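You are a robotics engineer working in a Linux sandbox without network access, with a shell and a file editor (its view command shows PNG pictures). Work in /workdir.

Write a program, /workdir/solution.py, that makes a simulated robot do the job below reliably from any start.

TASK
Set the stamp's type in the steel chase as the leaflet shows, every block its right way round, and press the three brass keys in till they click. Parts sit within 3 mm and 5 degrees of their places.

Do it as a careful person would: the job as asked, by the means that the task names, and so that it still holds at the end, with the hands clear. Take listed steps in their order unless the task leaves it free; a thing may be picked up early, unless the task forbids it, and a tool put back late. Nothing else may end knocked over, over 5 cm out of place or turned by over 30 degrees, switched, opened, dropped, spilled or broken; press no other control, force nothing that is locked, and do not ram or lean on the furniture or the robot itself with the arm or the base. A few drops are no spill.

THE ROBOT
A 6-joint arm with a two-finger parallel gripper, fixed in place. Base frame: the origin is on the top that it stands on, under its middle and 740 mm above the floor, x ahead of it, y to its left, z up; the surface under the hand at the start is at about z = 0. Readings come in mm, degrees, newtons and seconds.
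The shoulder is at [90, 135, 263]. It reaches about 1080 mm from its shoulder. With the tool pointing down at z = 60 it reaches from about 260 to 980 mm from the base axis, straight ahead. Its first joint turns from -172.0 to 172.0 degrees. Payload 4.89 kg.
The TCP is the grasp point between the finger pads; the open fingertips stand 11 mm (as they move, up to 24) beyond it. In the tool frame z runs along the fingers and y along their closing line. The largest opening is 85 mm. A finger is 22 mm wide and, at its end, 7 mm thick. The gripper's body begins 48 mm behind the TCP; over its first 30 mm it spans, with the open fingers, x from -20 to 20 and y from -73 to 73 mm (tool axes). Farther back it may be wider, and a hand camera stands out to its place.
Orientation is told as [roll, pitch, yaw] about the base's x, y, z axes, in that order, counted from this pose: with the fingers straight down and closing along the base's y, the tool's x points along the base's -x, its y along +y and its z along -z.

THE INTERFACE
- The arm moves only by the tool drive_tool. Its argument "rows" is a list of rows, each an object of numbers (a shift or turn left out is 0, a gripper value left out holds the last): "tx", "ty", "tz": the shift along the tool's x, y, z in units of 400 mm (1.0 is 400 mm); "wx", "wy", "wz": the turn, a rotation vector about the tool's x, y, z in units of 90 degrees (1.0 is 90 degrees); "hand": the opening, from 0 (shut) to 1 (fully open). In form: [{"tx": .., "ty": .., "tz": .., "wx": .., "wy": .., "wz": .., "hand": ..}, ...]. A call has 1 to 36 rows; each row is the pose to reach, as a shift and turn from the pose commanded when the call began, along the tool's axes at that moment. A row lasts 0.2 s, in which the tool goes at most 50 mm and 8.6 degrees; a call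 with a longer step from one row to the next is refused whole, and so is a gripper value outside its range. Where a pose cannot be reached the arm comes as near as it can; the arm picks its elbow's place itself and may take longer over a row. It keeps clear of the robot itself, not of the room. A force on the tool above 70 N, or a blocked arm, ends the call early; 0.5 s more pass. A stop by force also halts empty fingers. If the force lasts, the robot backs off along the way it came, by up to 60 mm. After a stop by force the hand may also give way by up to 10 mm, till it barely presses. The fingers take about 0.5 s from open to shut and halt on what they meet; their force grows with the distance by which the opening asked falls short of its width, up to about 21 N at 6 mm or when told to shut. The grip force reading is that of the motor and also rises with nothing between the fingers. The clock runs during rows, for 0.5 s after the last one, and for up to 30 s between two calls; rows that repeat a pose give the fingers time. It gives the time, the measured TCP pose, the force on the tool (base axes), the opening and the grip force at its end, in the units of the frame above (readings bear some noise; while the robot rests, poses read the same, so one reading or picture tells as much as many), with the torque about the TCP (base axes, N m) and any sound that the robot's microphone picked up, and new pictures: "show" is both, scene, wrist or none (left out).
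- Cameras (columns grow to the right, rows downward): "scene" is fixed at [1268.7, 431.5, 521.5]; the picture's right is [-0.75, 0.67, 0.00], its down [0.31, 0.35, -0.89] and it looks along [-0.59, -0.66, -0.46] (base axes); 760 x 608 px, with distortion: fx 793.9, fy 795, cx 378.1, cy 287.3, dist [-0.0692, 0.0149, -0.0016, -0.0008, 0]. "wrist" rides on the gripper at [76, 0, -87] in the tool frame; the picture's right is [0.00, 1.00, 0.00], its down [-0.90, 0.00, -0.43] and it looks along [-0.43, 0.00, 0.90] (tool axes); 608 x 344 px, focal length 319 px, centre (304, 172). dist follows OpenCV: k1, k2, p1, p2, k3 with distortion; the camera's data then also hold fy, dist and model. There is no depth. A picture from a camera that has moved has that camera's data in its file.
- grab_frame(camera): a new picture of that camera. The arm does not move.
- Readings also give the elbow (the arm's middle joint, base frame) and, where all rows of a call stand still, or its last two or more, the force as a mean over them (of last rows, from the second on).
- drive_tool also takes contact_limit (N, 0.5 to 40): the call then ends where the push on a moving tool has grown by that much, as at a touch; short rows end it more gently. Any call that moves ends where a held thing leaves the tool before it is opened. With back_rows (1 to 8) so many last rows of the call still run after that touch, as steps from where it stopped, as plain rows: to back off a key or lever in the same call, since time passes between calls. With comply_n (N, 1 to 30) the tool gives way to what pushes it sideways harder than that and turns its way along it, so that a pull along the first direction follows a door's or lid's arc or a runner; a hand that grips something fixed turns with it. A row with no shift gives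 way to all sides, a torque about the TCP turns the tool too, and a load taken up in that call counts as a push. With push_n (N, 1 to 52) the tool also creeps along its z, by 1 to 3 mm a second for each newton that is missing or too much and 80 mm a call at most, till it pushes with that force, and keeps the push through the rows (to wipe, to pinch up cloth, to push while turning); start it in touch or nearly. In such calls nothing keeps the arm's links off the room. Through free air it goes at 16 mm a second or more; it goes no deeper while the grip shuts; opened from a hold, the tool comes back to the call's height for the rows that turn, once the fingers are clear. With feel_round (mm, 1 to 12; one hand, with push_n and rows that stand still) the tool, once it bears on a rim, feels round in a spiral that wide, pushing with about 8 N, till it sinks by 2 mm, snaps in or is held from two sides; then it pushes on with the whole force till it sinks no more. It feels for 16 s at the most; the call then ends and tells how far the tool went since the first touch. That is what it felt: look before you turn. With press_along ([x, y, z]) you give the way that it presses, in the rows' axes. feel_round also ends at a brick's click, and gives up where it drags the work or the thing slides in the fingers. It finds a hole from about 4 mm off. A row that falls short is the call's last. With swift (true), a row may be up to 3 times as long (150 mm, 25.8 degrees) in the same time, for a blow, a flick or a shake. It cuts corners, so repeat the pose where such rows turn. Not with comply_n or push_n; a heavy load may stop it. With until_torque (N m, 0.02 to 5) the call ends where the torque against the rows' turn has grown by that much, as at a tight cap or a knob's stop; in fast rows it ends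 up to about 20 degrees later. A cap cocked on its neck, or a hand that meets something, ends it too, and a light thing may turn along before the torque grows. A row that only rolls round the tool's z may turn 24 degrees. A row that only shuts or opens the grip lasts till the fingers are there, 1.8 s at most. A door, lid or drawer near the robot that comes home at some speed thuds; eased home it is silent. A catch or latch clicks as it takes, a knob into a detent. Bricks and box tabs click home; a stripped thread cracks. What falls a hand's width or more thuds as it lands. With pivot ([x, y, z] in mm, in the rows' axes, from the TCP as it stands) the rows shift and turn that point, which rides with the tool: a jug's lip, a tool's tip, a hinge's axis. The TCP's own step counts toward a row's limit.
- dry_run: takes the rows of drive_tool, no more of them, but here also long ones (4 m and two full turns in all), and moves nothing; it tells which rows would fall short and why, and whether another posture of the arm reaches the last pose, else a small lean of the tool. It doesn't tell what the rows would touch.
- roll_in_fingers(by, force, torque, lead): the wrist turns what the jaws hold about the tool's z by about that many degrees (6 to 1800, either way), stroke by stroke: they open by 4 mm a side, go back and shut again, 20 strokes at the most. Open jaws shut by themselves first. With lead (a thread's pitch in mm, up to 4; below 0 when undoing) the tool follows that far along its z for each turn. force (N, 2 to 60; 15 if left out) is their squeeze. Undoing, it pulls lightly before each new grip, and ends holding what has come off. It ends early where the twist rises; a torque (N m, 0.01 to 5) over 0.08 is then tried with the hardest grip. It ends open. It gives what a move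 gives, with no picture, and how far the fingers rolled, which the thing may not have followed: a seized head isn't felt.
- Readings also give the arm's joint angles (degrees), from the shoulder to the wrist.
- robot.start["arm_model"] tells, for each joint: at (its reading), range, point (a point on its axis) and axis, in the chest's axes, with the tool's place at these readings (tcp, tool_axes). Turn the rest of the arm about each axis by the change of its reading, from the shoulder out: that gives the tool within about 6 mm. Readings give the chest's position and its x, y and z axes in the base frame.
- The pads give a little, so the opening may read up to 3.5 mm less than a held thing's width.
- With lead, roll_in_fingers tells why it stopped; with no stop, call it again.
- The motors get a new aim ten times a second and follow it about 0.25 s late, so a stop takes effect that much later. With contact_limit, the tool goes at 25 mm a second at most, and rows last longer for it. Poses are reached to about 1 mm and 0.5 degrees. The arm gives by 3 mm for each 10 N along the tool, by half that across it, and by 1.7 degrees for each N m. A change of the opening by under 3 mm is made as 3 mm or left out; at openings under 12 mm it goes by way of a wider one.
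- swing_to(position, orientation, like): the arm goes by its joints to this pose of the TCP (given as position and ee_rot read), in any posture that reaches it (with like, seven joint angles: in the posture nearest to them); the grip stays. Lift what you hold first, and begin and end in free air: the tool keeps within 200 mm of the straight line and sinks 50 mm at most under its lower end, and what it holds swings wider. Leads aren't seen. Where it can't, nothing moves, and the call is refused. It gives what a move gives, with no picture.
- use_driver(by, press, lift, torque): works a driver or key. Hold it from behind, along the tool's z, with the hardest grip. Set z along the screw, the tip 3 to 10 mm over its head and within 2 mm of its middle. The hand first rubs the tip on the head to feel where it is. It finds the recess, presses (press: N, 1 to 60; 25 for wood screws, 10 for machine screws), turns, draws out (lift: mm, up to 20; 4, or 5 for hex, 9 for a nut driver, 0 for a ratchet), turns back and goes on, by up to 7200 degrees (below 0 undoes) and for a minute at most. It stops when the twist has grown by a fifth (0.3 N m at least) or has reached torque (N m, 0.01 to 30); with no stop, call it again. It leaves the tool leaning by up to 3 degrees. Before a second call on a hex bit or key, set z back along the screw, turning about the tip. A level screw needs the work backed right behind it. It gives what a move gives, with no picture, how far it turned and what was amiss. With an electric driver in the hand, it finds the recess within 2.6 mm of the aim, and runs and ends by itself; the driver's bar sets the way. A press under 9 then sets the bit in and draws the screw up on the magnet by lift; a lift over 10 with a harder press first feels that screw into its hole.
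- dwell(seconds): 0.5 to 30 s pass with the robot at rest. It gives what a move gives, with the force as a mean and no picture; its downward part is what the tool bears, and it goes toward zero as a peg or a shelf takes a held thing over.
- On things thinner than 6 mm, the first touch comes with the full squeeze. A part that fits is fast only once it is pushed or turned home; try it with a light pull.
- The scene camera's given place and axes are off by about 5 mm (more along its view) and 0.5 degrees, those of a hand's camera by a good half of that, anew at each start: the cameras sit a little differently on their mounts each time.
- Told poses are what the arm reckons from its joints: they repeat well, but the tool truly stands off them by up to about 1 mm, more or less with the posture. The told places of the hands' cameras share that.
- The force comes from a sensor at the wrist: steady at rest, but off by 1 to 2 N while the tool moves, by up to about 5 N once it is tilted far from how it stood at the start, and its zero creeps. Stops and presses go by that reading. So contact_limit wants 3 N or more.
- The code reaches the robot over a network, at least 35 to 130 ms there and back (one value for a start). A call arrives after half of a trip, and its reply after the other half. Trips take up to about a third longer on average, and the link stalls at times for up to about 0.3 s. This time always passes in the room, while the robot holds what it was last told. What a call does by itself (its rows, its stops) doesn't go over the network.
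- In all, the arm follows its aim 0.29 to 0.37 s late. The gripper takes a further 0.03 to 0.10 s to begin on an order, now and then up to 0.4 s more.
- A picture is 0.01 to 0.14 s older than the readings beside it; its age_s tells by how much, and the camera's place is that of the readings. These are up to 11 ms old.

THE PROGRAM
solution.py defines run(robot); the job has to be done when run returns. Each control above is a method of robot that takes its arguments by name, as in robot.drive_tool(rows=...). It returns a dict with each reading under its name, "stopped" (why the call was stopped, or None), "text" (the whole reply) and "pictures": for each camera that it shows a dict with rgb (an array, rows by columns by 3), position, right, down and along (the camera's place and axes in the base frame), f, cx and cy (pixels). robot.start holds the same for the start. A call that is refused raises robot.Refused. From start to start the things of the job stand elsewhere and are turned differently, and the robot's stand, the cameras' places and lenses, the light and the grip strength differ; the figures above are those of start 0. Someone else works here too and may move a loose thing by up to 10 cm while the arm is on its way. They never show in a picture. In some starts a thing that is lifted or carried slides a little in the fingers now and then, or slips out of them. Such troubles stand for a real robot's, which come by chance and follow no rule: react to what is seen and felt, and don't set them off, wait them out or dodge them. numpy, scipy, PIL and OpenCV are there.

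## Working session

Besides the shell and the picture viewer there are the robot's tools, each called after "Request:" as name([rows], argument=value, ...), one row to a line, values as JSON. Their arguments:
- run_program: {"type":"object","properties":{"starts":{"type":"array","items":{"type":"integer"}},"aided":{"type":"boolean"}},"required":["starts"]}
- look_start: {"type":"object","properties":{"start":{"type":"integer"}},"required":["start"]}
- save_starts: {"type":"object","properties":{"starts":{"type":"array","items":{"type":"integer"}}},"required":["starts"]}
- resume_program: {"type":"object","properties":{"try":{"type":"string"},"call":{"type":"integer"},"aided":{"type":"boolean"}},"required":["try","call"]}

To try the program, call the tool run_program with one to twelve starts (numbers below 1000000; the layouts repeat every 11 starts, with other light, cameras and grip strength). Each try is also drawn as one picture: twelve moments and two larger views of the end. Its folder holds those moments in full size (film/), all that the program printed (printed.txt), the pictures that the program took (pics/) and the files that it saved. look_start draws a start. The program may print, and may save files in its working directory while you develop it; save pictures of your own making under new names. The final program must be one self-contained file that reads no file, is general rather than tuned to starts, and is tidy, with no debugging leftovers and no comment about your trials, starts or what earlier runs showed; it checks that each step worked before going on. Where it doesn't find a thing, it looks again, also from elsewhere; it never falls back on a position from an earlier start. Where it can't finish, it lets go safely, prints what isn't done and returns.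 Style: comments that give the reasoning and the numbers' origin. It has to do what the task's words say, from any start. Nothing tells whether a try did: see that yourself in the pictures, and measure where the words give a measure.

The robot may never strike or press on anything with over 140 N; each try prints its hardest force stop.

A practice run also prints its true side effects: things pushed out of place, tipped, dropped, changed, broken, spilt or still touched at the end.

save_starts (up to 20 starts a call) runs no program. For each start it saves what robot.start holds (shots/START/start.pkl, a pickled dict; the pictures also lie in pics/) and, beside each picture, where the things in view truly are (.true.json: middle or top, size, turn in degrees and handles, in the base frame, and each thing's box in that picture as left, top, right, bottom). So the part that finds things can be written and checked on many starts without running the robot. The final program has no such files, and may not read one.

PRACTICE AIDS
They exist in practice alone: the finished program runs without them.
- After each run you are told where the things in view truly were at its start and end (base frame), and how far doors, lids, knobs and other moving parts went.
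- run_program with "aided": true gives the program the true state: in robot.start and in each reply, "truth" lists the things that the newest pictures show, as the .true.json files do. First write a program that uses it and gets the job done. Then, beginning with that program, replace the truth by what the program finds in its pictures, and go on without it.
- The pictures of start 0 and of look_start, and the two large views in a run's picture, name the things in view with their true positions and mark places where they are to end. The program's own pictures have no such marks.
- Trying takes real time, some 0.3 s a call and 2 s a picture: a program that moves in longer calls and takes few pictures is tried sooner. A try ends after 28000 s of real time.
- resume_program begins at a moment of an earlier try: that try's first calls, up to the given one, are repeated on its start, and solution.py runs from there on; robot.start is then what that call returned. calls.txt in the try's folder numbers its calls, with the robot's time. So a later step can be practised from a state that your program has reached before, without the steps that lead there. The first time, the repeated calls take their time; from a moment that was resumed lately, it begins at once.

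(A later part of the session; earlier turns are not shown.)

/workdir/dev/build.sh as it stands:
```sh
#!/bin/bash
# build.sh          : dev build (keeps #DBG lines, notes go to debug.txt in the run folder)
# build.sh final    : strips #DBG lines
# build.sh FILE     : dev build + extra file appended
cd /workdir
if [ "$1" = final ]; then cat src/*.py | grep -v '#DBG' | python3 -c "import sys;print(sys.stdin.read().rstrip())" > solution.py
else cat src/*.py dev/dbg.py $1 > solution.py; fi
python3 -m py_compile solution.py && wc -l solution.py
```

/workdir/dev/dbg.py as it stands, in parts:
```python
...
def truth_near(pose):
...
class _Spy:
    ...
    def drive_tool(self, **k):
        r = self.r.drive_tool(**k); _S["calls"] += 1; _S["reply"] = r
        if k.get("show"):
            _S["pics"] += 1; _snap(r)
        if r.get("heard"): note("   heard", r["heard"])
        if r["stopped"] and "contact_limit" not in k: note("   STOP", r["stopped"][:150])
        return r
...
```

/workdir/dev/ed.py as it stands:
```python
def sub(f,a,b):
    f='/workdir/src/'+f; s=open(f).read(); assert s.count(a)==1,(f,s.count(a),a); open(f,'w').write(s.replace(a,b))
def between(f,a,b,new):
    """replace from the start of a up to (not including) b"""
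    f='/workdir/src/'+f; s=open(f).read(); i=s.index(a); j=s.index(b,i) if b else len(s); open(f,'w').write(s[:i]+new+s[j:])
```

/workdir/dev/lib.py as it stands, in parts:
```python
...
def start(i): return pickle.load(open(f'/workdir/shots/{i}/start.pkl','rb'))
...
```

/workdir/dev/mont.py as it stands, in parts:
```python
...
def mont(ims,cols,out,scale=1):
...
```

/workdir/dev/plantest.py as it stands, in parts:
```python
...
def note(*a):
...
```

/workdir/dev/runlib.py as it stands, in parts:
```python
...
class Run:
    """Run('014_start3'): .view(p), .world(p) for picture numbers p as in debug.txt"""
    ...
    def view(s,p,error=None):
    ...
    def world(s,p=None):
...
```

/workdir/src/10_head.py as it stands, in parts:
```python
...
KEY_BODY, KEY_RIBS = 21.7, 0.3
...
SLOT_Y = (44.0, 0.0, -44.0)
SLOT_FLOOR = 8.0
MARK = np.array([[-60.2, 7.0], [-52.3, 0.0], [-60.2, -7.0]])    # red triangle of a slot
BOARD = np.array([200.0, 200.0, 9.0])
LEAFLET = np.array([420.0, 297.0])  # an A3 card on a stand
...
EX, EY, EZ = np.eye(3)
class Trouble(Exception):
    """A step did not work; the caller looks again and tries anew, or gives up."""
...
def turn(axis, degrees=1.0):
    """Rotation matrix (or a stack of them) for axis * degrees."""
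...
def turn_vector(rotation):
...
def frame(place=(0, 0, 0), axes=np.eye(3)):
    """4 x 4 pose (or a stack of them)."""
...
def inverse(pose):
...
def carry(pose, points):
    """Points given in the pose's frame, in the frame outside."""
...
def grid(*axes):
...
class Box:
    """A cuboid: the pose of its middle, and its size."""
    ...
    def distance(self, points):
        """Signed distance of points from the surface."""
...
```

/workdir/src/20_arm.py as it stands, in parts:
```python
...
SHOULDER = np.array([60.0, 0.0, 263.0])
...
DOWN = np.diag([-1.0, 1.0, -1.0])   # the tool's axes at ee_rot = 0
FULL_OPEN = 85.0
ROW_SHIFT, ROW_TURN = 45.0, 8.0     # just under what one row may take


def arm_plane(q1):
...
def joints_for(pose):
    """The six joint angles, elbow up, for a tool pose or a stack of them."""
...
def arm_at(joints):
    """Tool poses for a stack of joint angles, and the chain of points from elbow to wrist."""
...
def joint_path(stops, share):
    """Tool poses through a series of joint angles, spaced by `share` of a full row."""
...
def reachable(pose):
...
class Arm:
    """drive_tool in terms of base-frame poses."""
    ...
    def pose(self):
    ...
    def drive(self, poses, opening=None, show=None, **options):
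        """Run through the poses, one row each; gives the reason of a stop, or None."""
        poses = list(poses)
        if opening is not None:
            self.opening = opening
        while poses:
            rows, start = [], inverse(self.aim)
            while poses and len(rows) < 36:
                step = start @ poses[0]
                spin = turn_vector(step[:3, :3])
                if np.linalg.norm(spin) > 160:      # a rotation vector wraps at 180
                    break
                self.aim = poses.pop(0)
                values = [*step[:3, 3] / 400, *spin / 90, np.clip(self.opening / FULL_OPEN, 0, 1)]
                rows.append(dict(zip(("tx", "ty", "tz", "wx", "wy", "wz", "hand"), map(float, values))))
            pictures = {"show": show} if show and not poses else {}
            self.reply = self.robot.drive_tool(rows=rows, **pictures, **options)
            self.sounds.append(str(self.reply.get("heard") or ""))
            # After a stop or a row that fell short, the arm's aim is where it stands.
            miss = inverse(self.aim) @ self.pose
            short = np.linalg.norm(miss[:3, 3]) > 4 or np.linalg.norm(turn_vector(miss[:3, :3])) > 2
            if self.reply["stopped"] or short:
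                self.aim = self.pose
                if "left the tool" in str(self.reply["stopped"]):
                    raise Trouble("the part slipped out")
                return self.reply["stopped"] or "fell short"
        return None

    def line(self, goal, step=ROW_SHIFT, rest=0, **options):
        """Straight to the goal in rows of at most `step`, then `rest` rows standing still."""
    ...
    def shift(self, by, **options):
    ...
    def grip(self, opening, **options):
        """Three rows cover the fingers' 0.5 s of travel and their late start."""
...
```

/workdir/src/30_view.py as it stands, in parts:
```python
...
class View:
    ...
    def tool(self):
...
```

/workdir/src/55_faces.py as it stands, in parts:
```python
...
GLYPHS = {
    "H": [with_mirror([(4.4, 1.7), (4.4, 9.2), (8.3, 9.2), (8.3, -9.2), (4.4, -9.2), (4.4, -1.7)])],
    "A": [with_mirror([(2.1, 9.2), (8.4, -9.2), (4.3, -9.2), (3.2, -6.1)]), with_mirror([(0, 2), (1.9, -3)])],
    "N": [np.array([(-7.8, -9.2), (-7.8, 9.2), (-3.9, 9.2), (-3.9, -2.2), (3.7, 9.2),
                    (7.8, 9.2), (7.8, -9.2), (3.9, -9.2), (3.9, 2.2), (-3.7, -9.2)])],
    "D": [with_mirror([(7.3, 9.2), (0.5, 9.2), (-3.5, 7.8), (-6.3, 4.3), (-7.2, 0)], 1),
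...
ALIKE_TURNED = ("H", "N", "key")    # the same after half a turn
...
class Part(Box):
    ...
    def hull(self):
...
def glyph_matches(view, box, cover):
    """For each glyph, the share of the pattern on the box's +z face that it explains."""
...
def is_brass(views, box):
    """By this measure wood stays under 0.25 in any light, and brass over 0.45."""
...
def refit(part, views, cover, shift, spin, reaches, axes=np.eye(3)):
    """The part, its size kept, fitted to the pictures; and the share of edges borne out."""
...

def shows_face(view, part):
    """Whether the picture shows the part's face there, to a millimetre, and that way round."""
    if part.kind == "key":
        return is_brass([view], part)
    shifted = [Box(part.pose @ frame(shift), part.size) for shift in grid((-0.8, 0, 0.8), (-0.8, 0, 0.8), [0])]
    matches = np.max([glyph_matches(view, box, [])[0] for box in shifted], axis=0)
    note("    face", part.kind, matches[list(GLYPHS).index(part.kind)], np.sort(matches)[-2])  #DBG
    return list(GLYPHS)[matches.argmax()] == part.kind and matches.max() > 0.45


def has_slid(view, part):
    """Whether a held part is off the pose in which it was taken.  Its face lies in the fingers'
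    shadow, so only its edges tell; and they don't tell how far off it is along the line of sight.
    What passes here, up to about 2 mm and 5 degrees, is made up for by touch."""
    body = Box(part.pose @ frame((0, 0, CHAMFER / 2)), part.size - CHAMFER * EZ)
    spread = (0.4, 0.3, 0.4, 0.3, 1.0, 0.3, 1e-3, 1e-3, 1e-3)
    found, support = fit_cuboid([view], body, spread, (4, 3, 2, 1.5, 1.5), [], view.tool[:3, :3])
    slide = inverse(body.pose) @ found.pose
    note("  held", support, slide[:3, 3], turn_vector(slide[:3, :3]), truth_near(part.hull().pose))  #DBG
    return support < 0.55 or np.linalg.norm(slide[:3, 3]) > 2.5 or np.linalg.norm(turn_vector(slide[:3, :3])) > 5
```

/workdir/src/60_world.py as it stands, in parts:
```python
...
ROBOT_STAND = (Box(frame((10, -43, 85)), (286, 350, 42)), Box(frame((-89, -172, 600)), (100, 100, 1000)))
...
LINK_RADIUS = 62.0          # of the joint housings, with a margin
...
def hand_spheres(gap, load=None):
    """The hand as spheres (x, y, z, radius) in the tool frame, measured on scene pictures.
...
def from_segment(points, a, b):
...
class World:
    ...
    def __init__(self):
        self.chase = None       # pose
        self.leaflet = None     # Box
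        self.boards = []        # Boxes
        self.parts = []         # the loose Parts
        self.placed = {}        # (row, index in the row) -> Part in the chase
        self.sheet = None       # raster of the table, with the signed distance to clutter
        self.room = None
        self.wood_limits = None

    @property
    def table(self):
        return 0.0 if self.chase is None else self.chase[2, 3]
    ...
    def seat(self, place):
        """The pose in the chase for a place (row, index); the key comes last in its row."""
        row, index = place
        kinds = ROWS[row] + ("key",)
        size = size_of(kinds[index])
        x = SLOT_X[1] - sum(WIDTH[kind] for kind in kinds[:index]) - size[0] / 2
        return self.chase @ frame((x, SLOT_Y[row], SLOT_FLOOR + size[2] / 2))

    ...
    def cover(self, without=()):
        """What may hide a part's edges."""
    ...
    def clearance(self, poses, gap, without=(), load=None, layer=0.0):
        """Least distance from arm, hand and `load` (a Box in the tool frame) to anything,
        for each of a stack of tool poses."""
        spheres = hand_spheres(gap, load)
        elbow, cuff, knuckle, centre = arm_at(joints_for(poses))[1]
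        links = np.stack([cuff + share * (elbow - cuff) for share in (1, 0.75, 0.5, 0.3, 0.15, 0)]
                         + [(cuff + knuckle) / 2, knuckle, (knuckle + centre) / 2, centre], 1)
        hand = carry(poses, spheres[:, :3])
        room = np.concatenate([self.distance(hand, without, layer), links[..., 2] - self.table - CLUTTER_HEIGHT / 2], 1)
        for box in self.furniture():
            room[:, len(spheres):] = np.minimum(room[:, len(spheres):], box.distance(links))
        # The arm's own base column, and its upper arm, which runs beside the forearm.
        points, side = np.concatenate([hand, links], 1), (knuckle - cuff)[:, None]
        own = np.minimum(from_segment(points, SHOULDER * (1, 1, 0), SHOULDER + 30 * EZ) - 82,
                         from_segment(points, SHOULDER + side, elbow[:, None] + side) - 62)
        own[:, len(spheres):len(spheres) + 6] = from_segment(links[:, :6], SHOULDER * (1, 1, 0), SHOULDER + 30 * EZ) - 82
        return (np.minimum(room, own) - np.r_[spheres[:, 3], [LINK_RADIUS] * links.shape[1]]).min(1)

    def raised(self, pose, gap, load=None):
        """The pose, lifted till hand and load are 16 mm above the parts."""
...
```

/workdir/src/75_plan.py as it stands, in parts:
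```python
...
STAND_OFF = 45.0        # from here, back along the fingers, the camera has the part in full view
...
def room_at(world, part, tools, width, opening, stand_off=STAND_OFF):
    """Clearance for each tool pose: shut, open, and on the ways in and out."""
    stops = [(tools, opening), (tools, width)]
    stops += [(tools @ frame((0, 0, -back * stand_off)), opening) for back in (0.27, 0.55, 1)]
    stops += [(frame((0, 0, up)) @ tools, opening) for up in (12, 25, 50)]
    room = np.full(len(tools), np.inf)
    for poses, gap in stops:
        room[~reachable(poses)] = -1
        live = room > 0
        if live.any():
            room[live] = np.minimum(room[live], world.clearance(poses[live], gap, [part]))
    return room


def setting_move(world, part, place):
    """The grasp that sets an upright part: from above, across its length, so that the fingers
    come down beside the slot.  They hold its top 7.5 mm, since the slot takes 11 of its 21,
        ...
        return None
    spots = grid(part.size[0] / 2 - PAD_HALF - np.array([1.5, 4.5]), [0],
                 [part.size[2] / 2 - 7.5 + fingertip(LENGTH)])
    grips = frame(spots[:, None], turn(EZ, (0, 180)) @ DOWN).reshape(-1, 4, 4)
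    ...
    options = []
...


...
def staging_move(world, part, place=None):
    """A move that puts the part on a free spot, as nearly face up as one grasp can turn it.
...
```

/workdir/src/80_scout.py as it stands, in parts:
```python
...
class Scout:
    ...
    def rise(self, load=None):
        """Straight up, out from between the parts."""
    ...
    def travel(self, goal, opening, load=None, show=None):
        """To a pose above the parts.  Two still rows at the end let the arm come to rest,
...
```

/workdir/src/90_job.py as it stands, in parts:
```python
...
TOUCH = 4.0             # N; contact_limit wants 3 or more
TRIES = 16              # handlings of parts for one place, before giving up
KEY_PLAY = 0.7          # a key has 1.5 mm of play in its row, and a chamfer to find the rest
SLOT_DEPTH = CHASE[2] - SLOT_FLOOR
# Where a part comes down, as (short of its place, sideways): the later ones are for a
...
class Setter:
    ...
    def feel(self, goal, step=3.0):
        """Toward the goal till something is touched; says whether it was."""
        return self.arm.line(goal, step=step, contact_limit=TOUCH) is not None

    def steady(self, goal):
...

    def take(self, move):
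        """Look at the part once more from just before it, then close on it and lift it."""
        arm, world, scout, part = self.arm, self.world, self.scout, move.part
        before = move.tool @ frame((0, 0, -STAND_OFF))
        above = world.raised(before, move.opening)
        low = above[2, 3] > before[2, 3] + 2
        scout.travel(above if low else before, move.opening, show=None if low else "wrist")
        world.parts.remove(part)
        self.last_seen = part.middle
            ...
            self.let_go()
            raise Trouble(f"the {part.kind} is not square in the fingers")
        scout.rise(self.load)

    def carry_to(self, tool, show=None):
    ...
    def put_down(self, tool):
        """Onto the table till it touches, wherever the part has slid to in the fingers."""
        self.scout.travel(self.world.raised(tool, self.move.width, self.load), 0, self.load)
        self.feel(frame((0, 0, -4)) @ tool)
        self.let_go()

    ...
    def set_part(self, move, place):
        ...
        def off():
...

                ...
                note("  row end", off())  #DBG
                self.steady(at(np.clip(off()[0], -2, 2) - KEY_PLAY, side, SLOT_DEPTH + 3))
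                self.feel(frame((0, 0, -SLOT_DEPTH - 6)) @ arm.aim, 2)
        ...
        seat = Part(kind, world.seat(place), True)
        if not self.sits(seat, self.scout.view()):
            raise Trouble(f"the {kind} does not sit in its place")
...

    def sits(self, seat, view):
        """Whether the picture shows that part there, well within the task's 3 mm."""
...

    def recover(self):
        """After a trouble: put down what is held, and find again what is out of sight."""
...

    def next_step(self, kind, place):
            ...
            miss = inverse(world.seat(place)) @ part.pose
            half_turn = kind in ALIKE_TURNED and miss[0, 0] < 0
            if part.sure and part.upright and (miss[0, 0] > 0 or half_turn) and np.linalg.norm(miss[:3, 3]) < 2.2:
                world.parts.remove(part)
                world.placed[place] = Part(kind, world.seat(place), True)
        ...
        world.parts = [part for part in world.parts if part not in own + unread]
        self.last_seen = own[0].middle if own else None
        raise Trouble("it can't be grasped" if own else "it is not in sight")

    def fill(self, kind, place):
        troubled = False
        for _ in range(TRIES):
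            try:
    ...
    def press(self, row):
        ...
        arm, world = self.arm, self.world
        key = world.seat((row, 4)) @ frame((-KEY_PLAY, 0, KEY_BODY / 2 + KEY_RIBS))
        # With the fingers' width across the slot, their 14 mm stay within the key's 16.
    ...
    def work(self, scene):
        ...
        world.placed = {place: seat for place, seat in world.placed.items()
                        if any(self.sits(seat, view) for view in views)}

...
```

```bash
cd /workdir && grep -n "" runs/014_start0/debug.txt | sed -n '/stage E/,$p' | grep -v "chase\|face" | cut -d: -f2- | cut -c1-170 | sed -n '1,22p;42,80p'; echo; grep -A75 "take E" runs/014_start3/debug.txt | head -16 | cut -c1-170; grep "press\|touch\|heard\|row end" runs/014_start3/debug.txt | cut -c1-170
```

```text
c229 p116 475s stage E skew 0 14 up 1.00 1.00 [625.7  86.7  10.6]
c230 p117 478s take E 0.82 [-0.4  0.3  0. ] lean 14 16.00 31.09
c235 p117 485s    STOP stopped in row 14: the held thing left the tool; the commanded pose is now the measured one
c235 p117 485s TROUBLE E the part slipped out
c238 p120 493s inspect [626.7  87.3  12. ] None 3
c243 p125 505s inspect [713.7  84.7  12. ] (E True [716.4  90.5   7.9] 0.00 (0.80 0.79 0.47)) 3
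c243 p125 511s stage E skew 0 0 up 0.00 1.00 [625.7  86.7  10.6]
c245 p126 518s take E 0.94 [ 0.2 -0.3 -0.1] lean 45 24.00 34.00
c258 p129 540s inspect [625.8  87.1  12. ] (E True [625.8  86.9  10.4] 1.00 (0.75 0.76 0.77)) 3
c258 p129 540s staged E True
c260 p130 545s take E 0.87 [0. 0. 0.] lean 0 24.00 34.00
c265 p131 551s   held 0.85 [0.4 0.  0.2] [-0.   0.5  0. ] ((letter e block [-0.1  0.2  1.1] 0 0))
c270 p131 557s   down [-6.   0.1 -0.1]
c272 p131 560s   slid [0.5 0.4 1.1]
c275 p132 563s   sits E 0.79 [1.1 0.1 0.1] ((letter e block [-1.9  0.   0.3] -1 0))
c275 p132 563s TROUBLE E the E does not sit in its place
c282 p137 588s inspect [ 745.7 -123.4   26.7] (E True [ 747.4 -123.1   18.2] 1.00 (0.72 0.71 0.38)) 5
c284 p138 594s take star 0.78 [ 0.3 -0.1  0. ] lean 0 24.00 34.00
c289 p139 600s   held 0.93 [ 0.6 -0.   0.4] [ 0.  -0.3 -0. ] ((star block [0.8 0.4 0.9] 0 1))
c291 p139 603s   down [-6.   0.1 -0.4]
c293 p139 606s   slid [-0.7  0.   0.1]
c296 p140 609s   sits star 0.94 [-0.7 -0.1  0.1] ((star block [-0.6  0.   0.3] 0 0))
c359 p154 719s take key 0.93 [ 0.2 -0.2 -0.1] lean 0 24.00 34.00
c364 p155 727s   held 0.93 [-0.3  0.   0.3] [-0.   0.5 -0. ] ((brass key [-0.1 -0.3  1.3] 0 0))
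c367 p155 732s   row end [ 0.2 -0.4 14. ]
c372 p155 742s   down [-1.6 -0.2  0.8]
c375 p156 745s   sits key 0.96 [-1.8  0.2  0.2] ((brass key [-1.4 -0.1  0.9] 0 0))
c381 p156 751s   touch [-0.5 -0.3  0.8] [2.6 2.6 2.  2. ]
c382 p156 754s   press 7 [0.4 0.5 6.2] [-0.4 -0.3  0.6]
c383 p156 756s    heard snap
c383 p156 756s   press 12 [-0.6  0.6 10.2] [-0.4 -0.3 -0.2]
c384 p156 764s stage key skew 0 0 up -0.00 1.00 [607.7  86.7  11. ]
c386 p157 770s TROUBLE key something is in the hand's way
c389 p160 780s inspect [466.7 -95.8  21.1] (key True [466.7 -95.8  16.9] -0.00 (0.76 0.86 0.59)) 3
c389 p160 785s stage key skew 0 0 up -0.00 1.00 [607.7  86.7  11. ]
c391 p161 791s TROUBLE key something is in the hand's way
c394 p164 799s inspect [466.7 -95.8  21.1] (key True [466.7 -96.   16.7] -0.00 (0.76 0.86 0.64)) 3
c394 p164 804s stage key skew 0 0 up -0.00 1.00 [607.7  86.7  11. ]
c396 p165 809s TROUBLE key something is in the hand's way
c399 p168 817s inspect [466.7 -96.   21.1] (key True [466.6 -95.9  16.8] -0.00 (0.73 0.82 0.71)) 3
c399 p168 823s stage key skew 0 0 up -0.00 1.00 [607.7  86.7  11. ]
c401 p169 829s TROUBLE key something is in the hand's way
c404 p172 838s inspect [466.6 -95.9  21.1] (key True [466.6 -95.9  16.9] -0.00 (0.80 0.84 0.54)) 3
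c404 p172 843s stage key skew 0 0 up -0.00 1.00 [607.7  86.7  11. ]
c406 p173 848s TROUBLE key something is in the hand's way
c409 p176 856s inspect [466.6 -95.9  21.1] (key True [466.8 -95.8  16.8] -0.00 (0.83 0.84 0.60)) 3
c409 p176 861s stage key skew 0 0 up -0.00 1.00 [607.7  86.7  11. ]
c411 p177 867s TROUBLE key something is in the hand's way
c414 p180 876s inspect [466.8 -95.8  21.1] (key True [466.7 -95.9  16.9] -0.00 (0.84 0.85 0.65)) 3
c414 p180 881s stage key skew 0 0 up -0.00 1.00 [607.7  86.7  11. ]
c416 p181 887s TROUBLE key something is in the hand's way
c419 p184 895s inspect [466.7 -95.9  21.1] (key True [466.6 -95.9  16.9] -0.00 (0.81 0.85 0.65)) 3
c419 p184 900s stage key skew 0 0 up -0.00 1.00 [607.7  86.7  11. ]
c421 p185 907s TROUBLE key something is in the hand's way
c424 p188 916s inspect [466.6 -95.9  21.1] (key True [466.7 -95.9  16.9] -0.00 (0.79 0.85 0.65)) 3
c424 p188 921s stage key skew 0 0 up -0.00 1.00 [607.7  86.7  11. ]
c426 p189 926s TROUBLE key something is in the hand's way
c429 p192 934s inspect [466.7 -95.9  21.1] (key True [466.5 -95.9  16.7] -0.00 (0.86 0.84 0.66)) 3
c429 p192 939s stage key skew 0 0 up -0.00 1.00 [607.7  86.7  11. ]
c432 p193 947s TROUBLE key something is in the hand's way
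c435 p196 955s inspect [466.5 -95.9  21.1] (key True [466.7 -96.   17. ] -0.00 (0.78 0.85 0.65)) 3

c250 p107 519s take E 0.92 [ 0.1 -0.3  0. ] lean 30 24.00 34.00
c262 p110 538s inspect [ 503.5 -407.8   11.3] (E True [ 503.3 -408.2    9.9] 1.00 (0.74 0.77 0.77)) 3
c262 p110 538s staged E True
c264 p111 543s take E 0.91 [ 0.1 -0.2  0. ] lean 0 24.00 34.00
c269 p112 550s   chase 0.96 [-0.2 -0.1  0.3] -0.02
c269 p112 550s   held 0.79 [ 0.3 -0.   0.3] [ 0.  -0.1 -0. ] ((letter e block [ 0.  -0.3  0.8] 0 1))
c274 p112 556s   down [-5.9 -0.1  0.1]
c276 p112 559s   slid [0.9 0.2 1.1]
c279 p113 561s   sits E 0.79 [1.1 0.2 0.2] ((letter e block [-1.5  0.6  0.9] 0 0))
c279 p113 562s     face E 0.26 0.24
c279 p113 562s TROUBLE E the E does not sit in its place
c282 p116 570s inspect [ 439.8 -614.1   26.1] (E True [ 441.1 -615.6   17.6] 1.00 (0.69 0.82 0.46)) 3
c284 p117 575s take star 0.84 [ 0.1 -0.4  0. ] lean 0 24.00 34.00
c289 p118 581s   chase 0.99 [-0.   0.5 -0.6] 0.11
c289 p118 581s   held 0.91 [ 0.6 -0.   0.4] [ 0.  -0.5 -0. ] ((star block [0.4 0.5 1.6] 0 0))
c294 p118 588s   down [-5.9 -0.1  0.4]
c381 p138 742s   row end [ 0.6 -0.1 14.4]
c392 p139 757s   touch [0.4 0.4 1.3] [2.6 2.6 2.  2. ]
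c393 p139 761s   press 7 [-0.9  0.1  6.1] [0.4 0.3 1.1]
c394 p139 763s    heard snap
c394 p139 763s   press 12 [-1.4  0.6 10.9] [0.4 0.2 0.2]
c406 p141 782s   row end [ 1.1 -0.4 14.1]
c417 p142 798s   touch [ 0.1 -0.3  1.6] [2.6 2.6 2.  2. ]
c418 p142 800s    heard snap
c418 p142 800s   press 7 [-1.2  0.7  6. ] [-0.3 -0.2  0.4]
c458 p152 885s   row end [ 0.5 -0.1 15.5]
c471 p153 906s   touch [-0.3 -0.1  1.4] [2.6 2.6 2.  2. ]
c472 p153 909s   press 7 [-1.1  0.6  6.3] [-0.3 -0.3  1.2]
c473 p153 912s    heard snap
c473 p153 912s   press 12 [-0.6  0.4 10.6] [-0.6 -0.1  0.3]
```

```bash
cd /workdir && cat > /tmp/e.py <<'E'
exec(open('/workdir/dev/runlib.py').read())
R=Run('014_start0')
w=R.world(156)
keys=[q for q in w.parts if q.kind=='key']
for q in keys:
    m=staging_move(w,q,(1,4)); before=m.tool@frame((0,0,-STAND_OFF)); above=w.raised(before,m.opening)
    print(q.middle,'tool',m.tool[:3,3],joints_for(m.tool),'before',before[:3,3],joints_for(before),'above',above[:3,3], w.clearance(np.stack([m.tool,before,above]),34,[q]))
for p in (157,161,165,169,173,193,197,201,205,209):
    v=R.view(p); print(p,v.tool[:3,3],joints_for(v.tool))
mont([bgr(R.view(p)) for p in (157,193,197,201)],2,'v/a.png')
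E
python3 /tmp/e.py; grep "TROUBLE\|take key" runs/014_start0/debug.txt | tail -12; ls runs/014_start0/film
```

```text
[517.6 -53.8  16.9] tool [517.9 -70.4  36.6] [ -41.2   32.8  120.1  123.4   61.7 -140. ] before [518.6 -99.3  71. ] [ -43.6   29.2  117.2  115.8   62.9 -142.4] above [518.6 -99.3  75. ] [ 2.5 24.1 27.6]
[466.7 -95.8  17. ] tool [454.6 -84.4  36.7] [-23.9  54.4 152.3 245.1 102.2  14.9] before [433.5 -64.7  71.1] [-21.5  47.4 157.5 242.9 103.7  16.9] above [433.5 -64.7  75. ] [2.6 3.6 3.6]
157 [433.  -65.6  75.2] [-21.6  45.7 157.7 241.2 103.8  16.8]
161 [434.4 -65.   76. ] [-21.4  45.8 157.6 241.5 103.8  16.4]
165 [434.4 -65.6  76.3] [ -21.8   45.4  157.8  241.1  103.4 -163.2]
169 [434.  -65.1  75.8] [-21.4  45.7 157.7 241.3 103.9  17.3]
173 [434.2 -65.8  76.7] [ -21.8   45.1  157.8  240.7  103.3 -163.5]
193 [433.9 -64.7  75.6] [ -21.    45.7  157.5  241.   104.4 -162.2]
197 [434.4 -64.7  73.4] [-21.2  45.8 157.4 240.7 104.1  18. ]
201 [434.1 -64.6  75.5] [ -21.3   45.6  157.6  241.   103.9 -162.7]
205 [433.6 -64.4  73.8] [-20.9  46.1 157.4 241.1 104.5  18.2]
209 [434.8 -65.4  76. ] [ -21.6   45.9  157.6  241.7  103.6 -163.2]
c416 p181 887s TROUBLE key something is in the hand's way
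c421 p185 907s TROUBLE key something is in the hand's way
c426 p189 926s TROUBLE key something is in the hand's way
c432 p193 947s TROUBLE key something is in the hand's way
c437 p197 966s take key 0.90 [-0.1  0.1 -0.2] lean 40 24.00 34.00
c440 p197 968s TROUBLE key the fingers met something
c445 p201 985s TROUBLE key something is in the hand's way
c450 p205 1003s take key 0.94 [ 0.2 -0.4 -0.1] lean 40 24.00 34.00
c453 p205 1005s TROUBLE key the fingers met something
c458 p209 1023s TROUBLE key something is in the hand's way
c464 p213 1044s TROUBLE key something is in the hand's way
c470 p217 1065s TROUBLE key something is in the hand's way
00_0s.png
01_42s.png
02_104s.png
03_153s.png
04_220s.png
05_347s.png
06_479s.png
07_734s.png
08_860s.png
09_1008s.png
10_1245s.png
11_1456s.png
```

View /workdir/runs/014_start0/film.png

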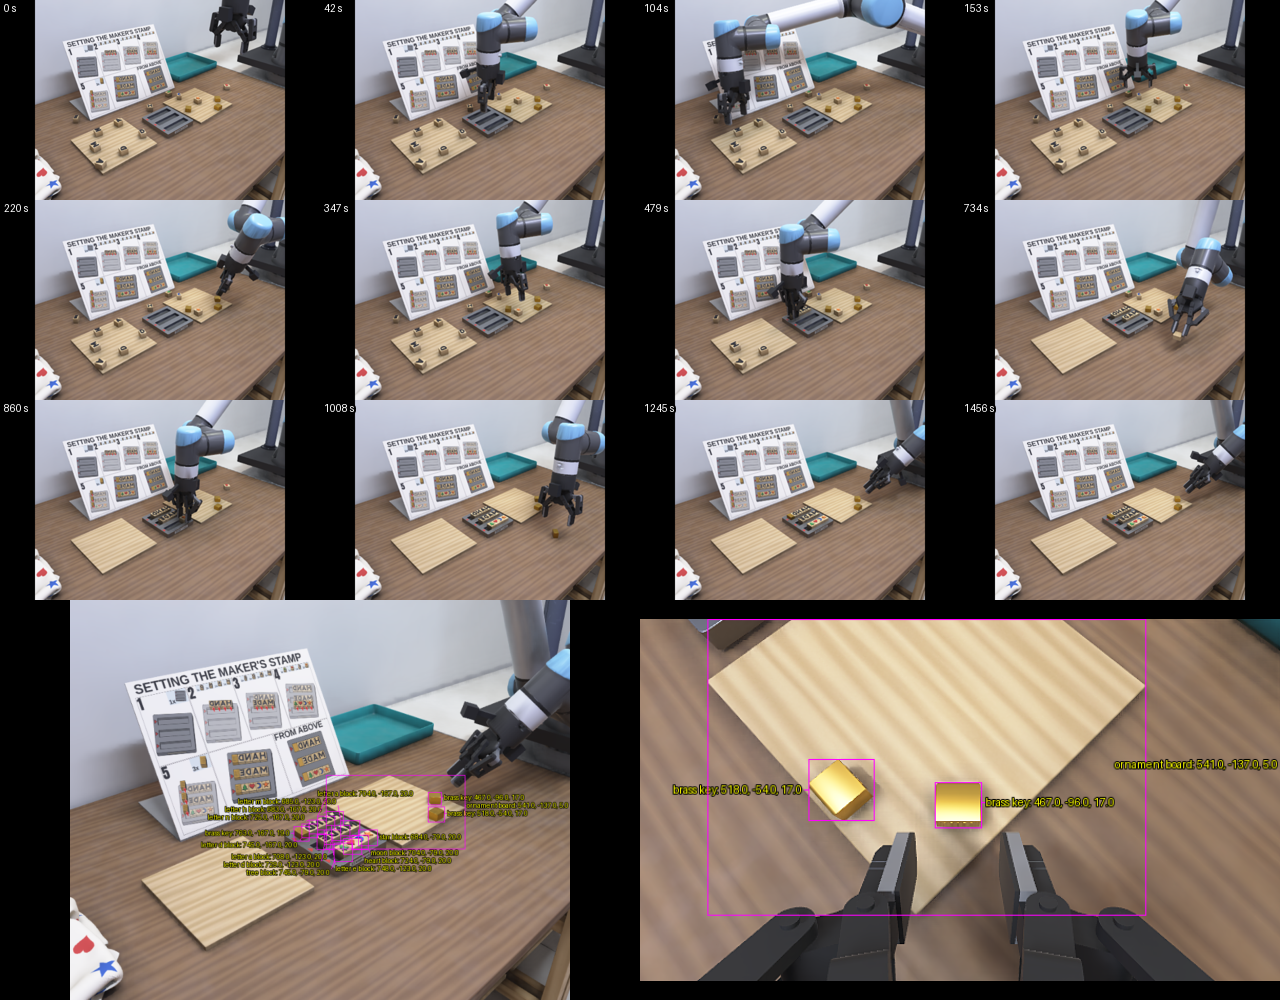

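```bash
cd /workdir && cat > /tmp/t.py <<'E'

def run(robot):
    arm=Arm(robot)
    print(arm.pose[:3,3],joints_for(arm.pose),robot.start['joint angles'],arm.force)
    T=arm.pose
    for lim in (6,10,None):
        o={'contact_limit':lim} if lim else {}
        r=arm.line(frame((0,0,-4))@T,step=8,rest=2,**o); print(lim,r,arm.pose[:3,3],arm.force,arm.reply['joint angles'])
        r=arm.line(frame((0,0,-4))@T@frame((0,0,25)),step=8,rest=2,**o); print(lim,r,arm.pose[:3,3],arm.force,arm.reply['joint angles'])
        arm.line(T,rest=2)
    print(robot.dry_run(rows=[dict(tz=0.1)])['text'])
E
dev/build.sh /tmp/t.py
```

```text
1970 solution.py
```

Request:
resume_program(try="runs/014_start0", call=385)

```text
start 0: the program ran to its end; ended at 1083 s after 10 calls; force stops 0; side effects: none; picture: runs/015_start0/film.png
truly, at the start (base frame, mm): letter h block middle [712.0, -232.0, 12.0], turned -32.0 degrees; letter a block middle [1022.0, -77.0, 21.0], turned 26.0 degrees; letter n block middle [950.0, -214.0, 21.0], turned 82.0 degrees; letter d block middle [846.0, -111.0, 21.0], turned -19.0 degrees; letter m block middle [996.0, -153.0, 21.0], turned -88.0 degrees; letter a block middle [868.0, -217.0, 21.0], turned -174.0 degrees; letter d block middle [941.0, -82.0, 21.0], turned 78.0 degrees; letter e block middle [963.0, -349.0, 12.0], turned -40.0 degrees; star block middle [541.0, -137.0, 21.0], turned 175.0 degrees; moon block middle [572.0, -212.0, 21.0], turned -41.0 degrees; heart block middle [336.0, -141.0, 12.0], turned -129.0 degrees; tree block middle [577.0, -269.0, 12.0], turned -90.0 degrees; brass key middle [614.0, -122.0, 17.0], turned -38.0 degrees; brass key middle [518.0, -54.0, 17.0], turned 93.0 degrees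; brass key middle [467.0, -96.0, 17.0], turned -27.0 degrees; ornament board middle [541.0, -137.0, 5.0], turned -179.0 degrees
truly, at the end (base frame, mm): letter h block middle [683.0, -167.0, 20.0], turned 0.0 degrees; letter a block middle [708.0, -123.0, 20.0], turned 180.0 degrees; letter n block middle [725.0, -167.0, 20.0], turned 0.0 degrees; letter d block middle [745.0, -167.0, 20.0], turned 180.0 degrees; letter m block middle [685.0, -123.0, 20.0], turned 180.0 degrees; letter a block middle [704.0, -167.0, 20.0], turned 180.0 degrees; letter d block middle [729.0, -123.0, 20.0], turned -180.0 degrees; letter e block middle [748.0, -123.0, 20.0], turned 179.0 degrees; star block middle [684.0, -79.0, 20.0], turned 180.0 degrees; moon block middle [704.0, -79.0, 20.0], turned -180.0 degrees; heart block middle [724.0, -79.0, 20.0], turned -180.0 degrees; tree block middle [745.0, -79.0, 20.0], turned 180.0 degrees; brass key middle [763.0, -167.0, 19.0], turned -180.0 degrees; brass key middle [518.0, -54.0, 17.0], turned 98.0 degrees; brass key middle [467.0, -96.0, 17.0], turned -33.0 degrees; ornament board middle [541.0, -137.0, 5.0], turned -179.0 degrees
[432.7 -65.5  76.6] [-21.7  45.4 157.9 241.1 103.7  16.6] [-21.5, 45.3, 0.0, 157.9, 240.8, 103.8, 16.8] [-0.3  0.9  1.1]
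6 None [433.  -65.4  75.8] [-0.3  0.4  0.6] [-21.5, 45.6, 0.0, 157.8, 241.1, 103.8, 16.8]
6 fell short [434.3 -66.6  74.1] [-0.1  0.6  1.1] [-21.7, 46.0, 0.0, 157.5, 241.2, 103.7, 16.7]
10 None [434.2 -66.5  74.1] [-0.7  0.7  0.6] [-21.7, 46.0, 0.0, 157.5, 241.2, 103.7, 16.7]
10 fell short [434.9 -67.2  72.9] [-0.3  0.7  0.7] [-21.8, 46.2, 0.0, 157.3, 241.3, 103.7, 16.6]
None None [434.6 -67.   73.1] [-0.3  0.6  0.4] [-21.8, 46.2, 0.0, 157.4, 241.3, 103.7, 16.6]
None None [446.3 -77.5  54.2] [0.  0.7 0.5] [-23.1, 50.4, 0.0, 154.6, 242.9, 102.9, 15.6]
every row is in reach
```

```bash
cd /workdir && cat > /tmp/t.py <<'E'

def run(robot):
    arm=Arm(robot); ims=[]
    def pic(t):
        ims.append(arm.reply['pictures']['wrist']['rgb'][120:344,180:430,::-1]); print(t,arm.gap,arm.force,arm.reply['gripper_force'],[(carry(inverse(arm.pose),q['centre']),q['yaw'],q['tilt']) for q in arm.reply['truth'] if 'letter e' in q['name']])
    arm.grip(31,show='wrist'); pic('open')
    arm.grip(0,show='wrist'); pic('shut')
    arm.shift((0,0,40),step=15,rest=2,show='wrist'); pic('up')
    arm.grip(0,show='wrist'); pic('later')
    cv2.imwrite('m.png',cv2.resize(np.hstack(ims),None,fx=1.6,fy=1.6))
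E
dev/build.sh /tmp/t.py
```

```text
1969 solution.py
```

Request:
resume_program(try="runs/014_start0", call=232, aided=true)

```text
start 0: the program ran to its end; ended at 682 s after 4 calls; force stops 0; side effects: type e1 is still touched; picture: runs/016_start0/film.png
truly, at the start (base frame, mm): letter h block middle [712.0, -232.0, 12.0], turned -32.0 degrees; letter a block middle [1022.0, -77.0, 21.0], turned 26.0 degrees; letter n block middle [950.0, -214.0, 21.0], turned 82.0 degrees; letter d block middle [846.0, -111.0, 21.0], turned -19.0 degrees; letter m block middle [996.0, -153.0, 21.0], turned -88.0 degrees; letter a block middle [868.0, -217.0, 21.0], turned -174.0 degrees; letter d block middle [941.0, -82.0, 21.0], turned 78.0 degrees; letter e block middle [963.0, -349.0, 12.0], turned -40.0 degrees; star block middle [541.0, -137.0, 21.0], turned 175.0 degrees; moon block middle [572.0, -212.0, 21.0], turned -41.0 degrees; heart block middle [336.0, -141.0, 12.0], turned -129.0 degrees; tree block middle [577.0, -269.0, 12.0], turned -90.0 degrees; brass key middle [614.0, -122.0, 17.0], turned -38.0 degrees; brass key middle [518.0, -54.0, 17.0], turned 93.0 degrees; brass key middle [467.0, -96.0, 17.0], turned -27.0 degrees; ornament board middle [541.0, -137.0, 5.0], turned -179.0 degrees
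truly, at the end (base frame, mm): letter h block middle [683.0, -167.0, 20.0], turned 0.0 degrees; letter a block middle [708.0, -123.0, 20.0], turned 180.0 degrees; letter n block middle [725.0, -167.0, 20.0], turned 0.0 degrees; letter d block middle [745.0, -167.0, 20.0], turned 180.0 degrees; letter m block middle [685.0, -123.0, 20.0], turned 180.0 degrees; letter a block middle [704.0, -167.0, 20.0], turned 180.0 degrees; letter d block middle [729.0, -123.0, 20.0], turned 180.0 degrees; letter e block middle [962.0, -348.0, 53.0], turned -40.0 degrees; star block middle [608.0, -78.0, 21.0], turned 176.0 degrees; moon block middle [572.0, -212.0, 21.0], turned -41.0 degrees; heart block middle [336.0, -141.0, 12.0], turned -129.0 degrees; tree block middle [577.0, -269.0, 12.0], turned -90.0 degrees; brass key middle [614.0, -122.0, 17.0], turned -36.0 degrees; brass key middle [518.0, -54.0, 17.0], turned 92.0 degrees; brass key middle [467.0, -96.0, 17.0], turned -26.0 degrees; letter board middle [932.0, -153.0, 5.0], turned -180.0 degrees
open 29.9 [0.4 0.4 0.6] 0.1 [(array([-6. ,  0.3, 23.3]), -40.0, 0)]
shut 16.1 [0.4 0.2 1.6] 20.9 [(array([-6.2, -0.6, 23.1]), -40.0, 15)]
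up 16.1 [0.2 0.8 0.2] 21.1 [(array([-6.2, -0.3, 22.9]), -40.0, 15)]
later 16.1 [0.2 0.9 0.1] 20.8 [(array([-6.1, -0.4, 22.8]), -40.0, 15)]
```

```bash
cd /workdir && python3 - <<'E'
exec(open('dev/ed.py').read())
between('60_world.py',"        # The arm's own base column","        return (np.minimum(room, own)",'''        # The arm's own base column, and its upper arm, which runs beside the forearm.  Both
        # have 20 mm added: nearer than that, the robot holds itself off and rows fall short.
        points, side = np.concatenate([hand, links], 1), (knuckle - cuff)[:, None]
        column = from_segment(points, SHOULDER * (1, 1, 0), SHOULDER + 30 * EZ) - 100
        upper = from_segment(points, SHOULDER + side, elbow[:, None] + side) - 75
        upper[:, len(spheres):len(spheres) + 6] = np.inf        # the forearm's own points
        own = np.minimum(column, upper)
''')
sub('60_world.py','''        self.wood_limits = None

''','''        self.wood_limits = None
        self.spoilt = []        # tool poses that gave trouble, not to be planned again

''')
sub('60_world.py','''        """The pose in the chase for a place (row, index); the key comes last in its row."""
''','''        """The pose in the chase for a place (row, index); the key comes last, in the middle of its play."""
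''')
sub('60_world.py','''size[0] / 2
        return self.chase''','''size[0] / 2 - KEY_PLAY * (kinds[index] == "key")
        return self.chase''')
sub('10_head.py','''SLOT_FLOOR = 8.0
''','''SLOT_FLOOR = 8.0
KEY_PLAY = 0.75                     # half of what a full row leaves of its slot
''')
sub('90_job.py','''KEY_PLAY = 0.7          # a key has 1.5 mm of play in its row, and a chamfer to find the rest
''','')
sub('90_job.py','frame((-KEY_PLAY, 0, KEY_BODY / 2 + KEY_RIBS))','frame((0, 0, KEY_BODY / 2 + KEY_RIBS))')
sub('90_job.py','np.clip(off()[0], -2, 2) - KEY_PLAY','np.clip(off()[0] - KEY_PLAY, -2, 2)')
sub('75_plan.py','''    room = np.full(len(tools), np.inf)
''','''    room = np.full(len(tools), np.inf)
    for spoilt in world.spoilt:
        step = inverse(spoilt) @ tools
        same_way = np.trace(step[:, :3, :3], axis1=1, axis2=2) > 1 + 2 * np.cos(np.radians(13))
        room[same_way & (np.linalg.norm(step[:, :3, 3], axis=1) < 20)] = -1
''')
between('55_faces.py','def shows_face','def has_slid','''def sits(view, seat, cover):
    """Whether the picture shows that Part at its pose, within 2.4 mm along the row and the right
    way round.  In a row the bodies' edges run into each other, so a block is told by its glyph."""
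    if seat.kind == "key":
        found, support = refit(seat, [view], cover, (1.5, 0.5, 0.5), (0, 0, 1), (3, 2, 1.5))
        note("  sits", seat.kind, support, (inverse(seat.pose) @ found.pose)[:3, 3], truth_near(seat.hull().pose))  #DBG
        return support > 0.3 and np.linalg.norm(found.middle - seat.middle) < 2.4 and is_brass([view], found)
    shifts = grid(np.linspace(-2.4, 1.6, 6), (-0.7, 0, 0.7), [0])
    matches = np.array([glyph_matches(view, Box(seat.pose @ frame(shift), seat.size), [])[0] for shift in shifts])
    note("  sits", seat.kind, matches.max(0)[list(GLYPHS).index(seat.kind)], np.sort(matches.max(0))[-2], shifts[matches.max(1).argmax()], truth_near(seat.hull().pose))  #DBG
    return list(GLYPHS)[matches.max(0).argmax()] == seat.kind and matches.max() > 0.45


''')
between('90_job.py','    def sits(self','    def recover','')
sub('90_job.py','if not self.sits(seat, self.scout.view()):','if not sits(self.scout.view(), seat, world.cover()):')
sub('90_job.py','if any(self.sits(seat, view) for view in views)}','if any(sits(view, seat, world.cover([seat])) for view in views)}')
sub('90_job.py','''        return self.arm.line(goal, step=step, contact_limit=TOUCH) is not None
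''','''        stop = self.arm.line(goal, step=step, contact_limit=TOUCH)
        if stop == FELL_SHORT:
            raise Trouble("the arm can't get there")
        return stop is not None

    @contextlib.contextmanager
    def trying(self, tool):
        """If this tool pose gives trouble, the next plan takes another."""
        try:
            yield
        except Trouble:
            self.world.spoilt.append(tool)
            raise
''')
sub('20_arm.py','or "fell short"','or FELL_SHORT')
sub('20_arm.py','''# just under what one row may take
''','''# just under what one row may take
FELL_SHORT = "fell short"
''')
sub('90_job.py','''    def take(self, move):
        """Look at the part once more from just before it, then close on it and lift it."""
''','''    def take(self, move):
        with self.trying(move.tool):
            self.close_on(move)
        self.scout.rise(self.load)

    def close_on(self, move):
        """Look at the part once more from just before it, then go in and shut the fingers."""
''')
sub('90_job.py','''            raise Trouble(f"the {part.kind} is not square in the fingers")
        scout.rise(self.load)
''','''            raise Trouble(f"the {part.kind} is not square in the fingers")
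''')
sub('90_job.py','''        self.scout.travel(self.world.raised(tool, self.move.width, self.load), 0, self.load)
        self.feel(frame((0, 0, -4)) @ tool)
''','''        with self.trying(tool):
            self.scout.travel(self.world.raised(tool, self.move.width, self.load), 0, self.load)
            self.feel(frame((0, 0, -4)) @ tool)
''')
sub('90_job.py','''            half_turn = kind in ALIKE_TURNED and miss[0, 0] < 0
            if part.sure and part.upright and (miss[0, 0] > 0 or half_turn) and np.linalg.norm(miss[:3, 3]) < 2.2:
''','''            along = abs(miss[0, 0]) if kind in ALIKE_TURNED else miss[0, 0]
            if part.sure and part.upright and along > np.cos(np.radians(5)) and np.linalg.norm(miss[:3, 3]) < 2.4:
''')
sub('90_job.py','''        self.last_seen = own[0].middle if own else None
''','''        world.spoilt, self.last_seen = [], own[0].middle if own else None
''')
sub('90_job.py','''        troubled = False
        for _ in range(TRIES):''','''        self.world.spoilt, troubled = [], False
        for _ in range(TRIES):''')
E
sed -i 's/if r\["stopped"\] and "contact_limit" not in k:/if r["stopped"] and k.get("contact_limit") != TOUCH:/' dev/dbg.py
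dev/build.sh; (python3 dev/plantest.py 006_start7 007_start17 007_start29 007_start0 007_start3 > /tmp/p1.txt &  python3 dev/plantest.py 006_start12 007_start9 007_start21 007_start4 > /tmp/p2.txt; wait); cat /tmp/p1.txt /tmp/p2.txt | grep -v "^   key.*\] SET34 [0-9.]*s$" | cut -c1-150;  grep -c NONE /tmp/p?.txt
```

```text
1981 solution.py
007_start0
   A [1022.  -77.   20.]  [24/34 lean 15>14 up1 [  96. -210.]] SET34 2.0s
     skew 0 14
   E [ 963. -349.   11.]  [16/31 lean -14>-4 up1 [  96. -210.]] SET34 1.0s
007_start3
   A [ 665. -757.   20.]  [22/32 lean -15>-14 up1 [  78. -192.]] SET34 2.0s
   N [ 462. -843.   12.]  [23/33 lean 10>9 up0 [  78. -192.]] [20/30 lean 45>-45 up1 [  78. -192.]] SET34 8.1s
   M [ 595. -803.   19.]  [25/35 lean -15>-15 up1 [  78. -192.]] SET34 2.3s
   A [ 386. -737.   11.]  [24/34 lean -45>44 up1 [  78. -192.]] SET34 8.5s
   E [ 560. -882.   19.]  [24/34 lean 30>30 up1 [  78. -192.]] SET34 0.9s
   moon [ 242. -630.    9.]  [24/34 lean 0>0 up0 [  78. -192.]] [24/34 lean 39>-49 up1 [  78. -192.]] SET34 9.4s
   heart [ 151. -502.   20.]  SET29 0.0s
007_start17
   N [ 687. -334.   10.]  [24/34 lean -10>-9 up0 [-138. -192.]] [24/34 lean 45>-44 up1 [-138. -192.]] SET34 8.0s
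   A [ 560. -296.   11.]  [24/34 lean -40>49 up1 [-138. -192.]] SET34 8.1s
   star [ 257. -206.   20.]  NONE 34.6s
   heart [ 191. -268.   19.]  [21/31 lean 9>9 up1 [-138. -192.]] SET34 1.7s
   tree [ 255. -269.   20.]  [20/30 lean 10>10 up1 [-138. -192.]] SET34 2.0s
   key [260. -49.   8.]  NONE 13.9s
   key [ 224. -162.   17.]  NONE 18.2s
007_start29
   N [ 657. -380.   10.]  [24/34 lean -5>-4 up0 [-192. -192.]] [24/34 lean 45>-44 up1 [-192. -192.]] SET34 8.5s
   moon [ 345. -322.   12.]  [18/28 lean 45>-45 up1 [-192. -192.]] SET34 9.2s
   heart [ 198. -379.   12.]  [21/31 lean -20>70 up1 [-192. -192.]] SET34 5.6s
006_start12
   H [801. -24.  13.]  [21/31 lean 4>5 up0 [  96. -210.]] [21/31 lean -45>44 up1 [  96. -210.]] SET34 6.5s
   A [1093.  -71.   12.]  [22/32 lean -35>-34 up1 [  96. -210.]] SET34 0.7s
   M [996. -53.  20.]  [25/35 lean 10>9 up1 [  96. -210.]] SET34 2.1s
   E [1076.  -12.   11.]  [24/34 lean 35>35 up1 [  96. -210.]] SET34 0.6s
007_start4
   H [807. -81.  12.]  [21/31 lean -34>55 up1 [ 114. -228.]] SET34 3.1s
   A [1014.    9.   19.]  [24/34 lean 15>15 up1 [ 114. -228.]] SET34 2.8s
   E [1021. -186.   10.]  [24/34 lean -19>-19 up1 [ 114. -228.]] SET34 0.5s
   moon [ 661. -126.   10.]  SET29 0.0s
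007_start9
   A [ 844. -527.   20.]  [22/32 lean 10>10 up1 [  60. -192.]] SET34 3.7s
   M [ 792. -601.   19.]  [25/35 lean -10>-10 up1 [  60. -192.]] SET34 1.2s
   D [ 792. -510.   20.]  [19/29 lean 10>10 up1 [  60. -192.]] SET34 5.4s
   E [ 687. -664.    9.]  [23/33 lean -5>-4 up0 [  60. -192.]] [24/34 lean 45>-44 up1 [  60. -192.]] SET34 6.6s
007_start21
   A [ 918. -599.   11.]  [24/34 lean -39>-39 up1 [  60. -192.]] SET34 0.3s
   N [ 671. -701.   19.]  [20/30 lean 10>9 up1 [  60. -192.]] SET34 3.1s
   D [ 617. -517.   12.]  [19/29 lean 4>4 up0 [  60. -192.]] [19/29 lean 45>-44 up1 [  60. -192.]] SET34 10.7s
   M [ 738. -670.   20.]  [25/35 lean -10>-9 up1 [  60. -192.]] SET34 1.0s
   A [ 549. -579.   12.]  [22/32 lean -25>64 up1 [  60. -192.]] SET34 7.4s
   E [ 866. -670.   11.]  [16/26 lean -39>-39 up1 [  60. -192.]] SET34 0.3s
   heart [ 239. -371.   11.]  [21/31 lean 10>10 up1 [ 186. -228.]] SET34 3.6s
/tmp/p1.txt:3
/tmp/p2.txt:0
```

```bash
cd /workdir && cat > /tmp/t.py <<'E'

def own_terms(poses,gap=34):
    spheres = hand_spheres(gap)
    elbow, cuff, knuckle, centre = arm_at(joints_for(poses))[1]
    links = np.stack([cuff + share * (elbow - cuff) for share in (1, 0.75, 0.5, 0.3, 0.15, 0)]+ [(cuff + knuckle) / 2, knuckle, (knuckle + centre) / 2, centre], 1)
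    hand = carry(poses, spheres[:, :3]); n=len(spheres)
    points, side = np.concatenate([hand, links], 1), (knuckle - cuff)[:, None]
    r=np.r_[spheres[:, 3], [LINK_RADIUS] * 10]
    column = from_segment(points, SHOULDER * (1, 1, 0), SHOULDER + 30 * EZ) - 82-r
    upper = from_segment(points, SHOULDER + side, elbow[:, None] + side) - 62-r
    plate=ROBOT_STAND[0].distance(points)-r
    return np.stack([column[:,:n].min(1),column[:,n:n+6].min(1),column[:,n+6:].min(1),upper[:,:n].min(1),upper[:,n+6:].min(1),plate[:,:n].min(1),plate[:,n:].min(1)],1)
def run(robot):
    arm=Arm(robot); rng=np.random.default_rng(0); N=40000
    P=np.c_[rng.uniform(150,480,N),rng.uniform(-330,60,N),rng.uniform(25,110,N)]
    R=turn(EZ,rng.uniform(0,360,N))@turn(EY,55*rng.random(N)**.7)@turn(EZ,rng.uniform(0,360,N))@DOWN
    T=frame(P,R); T=T[reachable(T)]; O=own_terms(T); pick=[]
    for k in range(O.shape[1]):
        others=np.delete(O,k,1).min(1)
        i=np.flatnonzero((O[:,k]>-35)&(O[:,k]<25)&(others>np.maximum(O[:,k],0)+5)); print(k,len(i)); pick+=list(i[:90])
    arm.line(frame((480,-100,250),DOWN)); arm.grip(34); out=[]
    for i in pick:
        path=joint_path([joints_for(arm.aim),joints_for(T[i])],3.0)
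        rows=[]
        for p in path[-36:]:
            s=inverse(arm.aim)@p; rows.append(dict(zip(("tx","ty","tz","wx","wy","wz"),map(float,[*s[:3,3]/400,*turn_vector(s[:3,:3])/90]))))
        try: out.append((T[i],O[i],len(rows),robot.dry_run(rows=rows)['text']))
        except robot.Refused as e: out.append((T[i],O[i],len(rows),'REFUSED '+str(e)))
    _pickle.dump(out,open('dry.pkl','wb'))
E
dev/build.sh /tmp/t.py
```

```text
2010 solution.py
```

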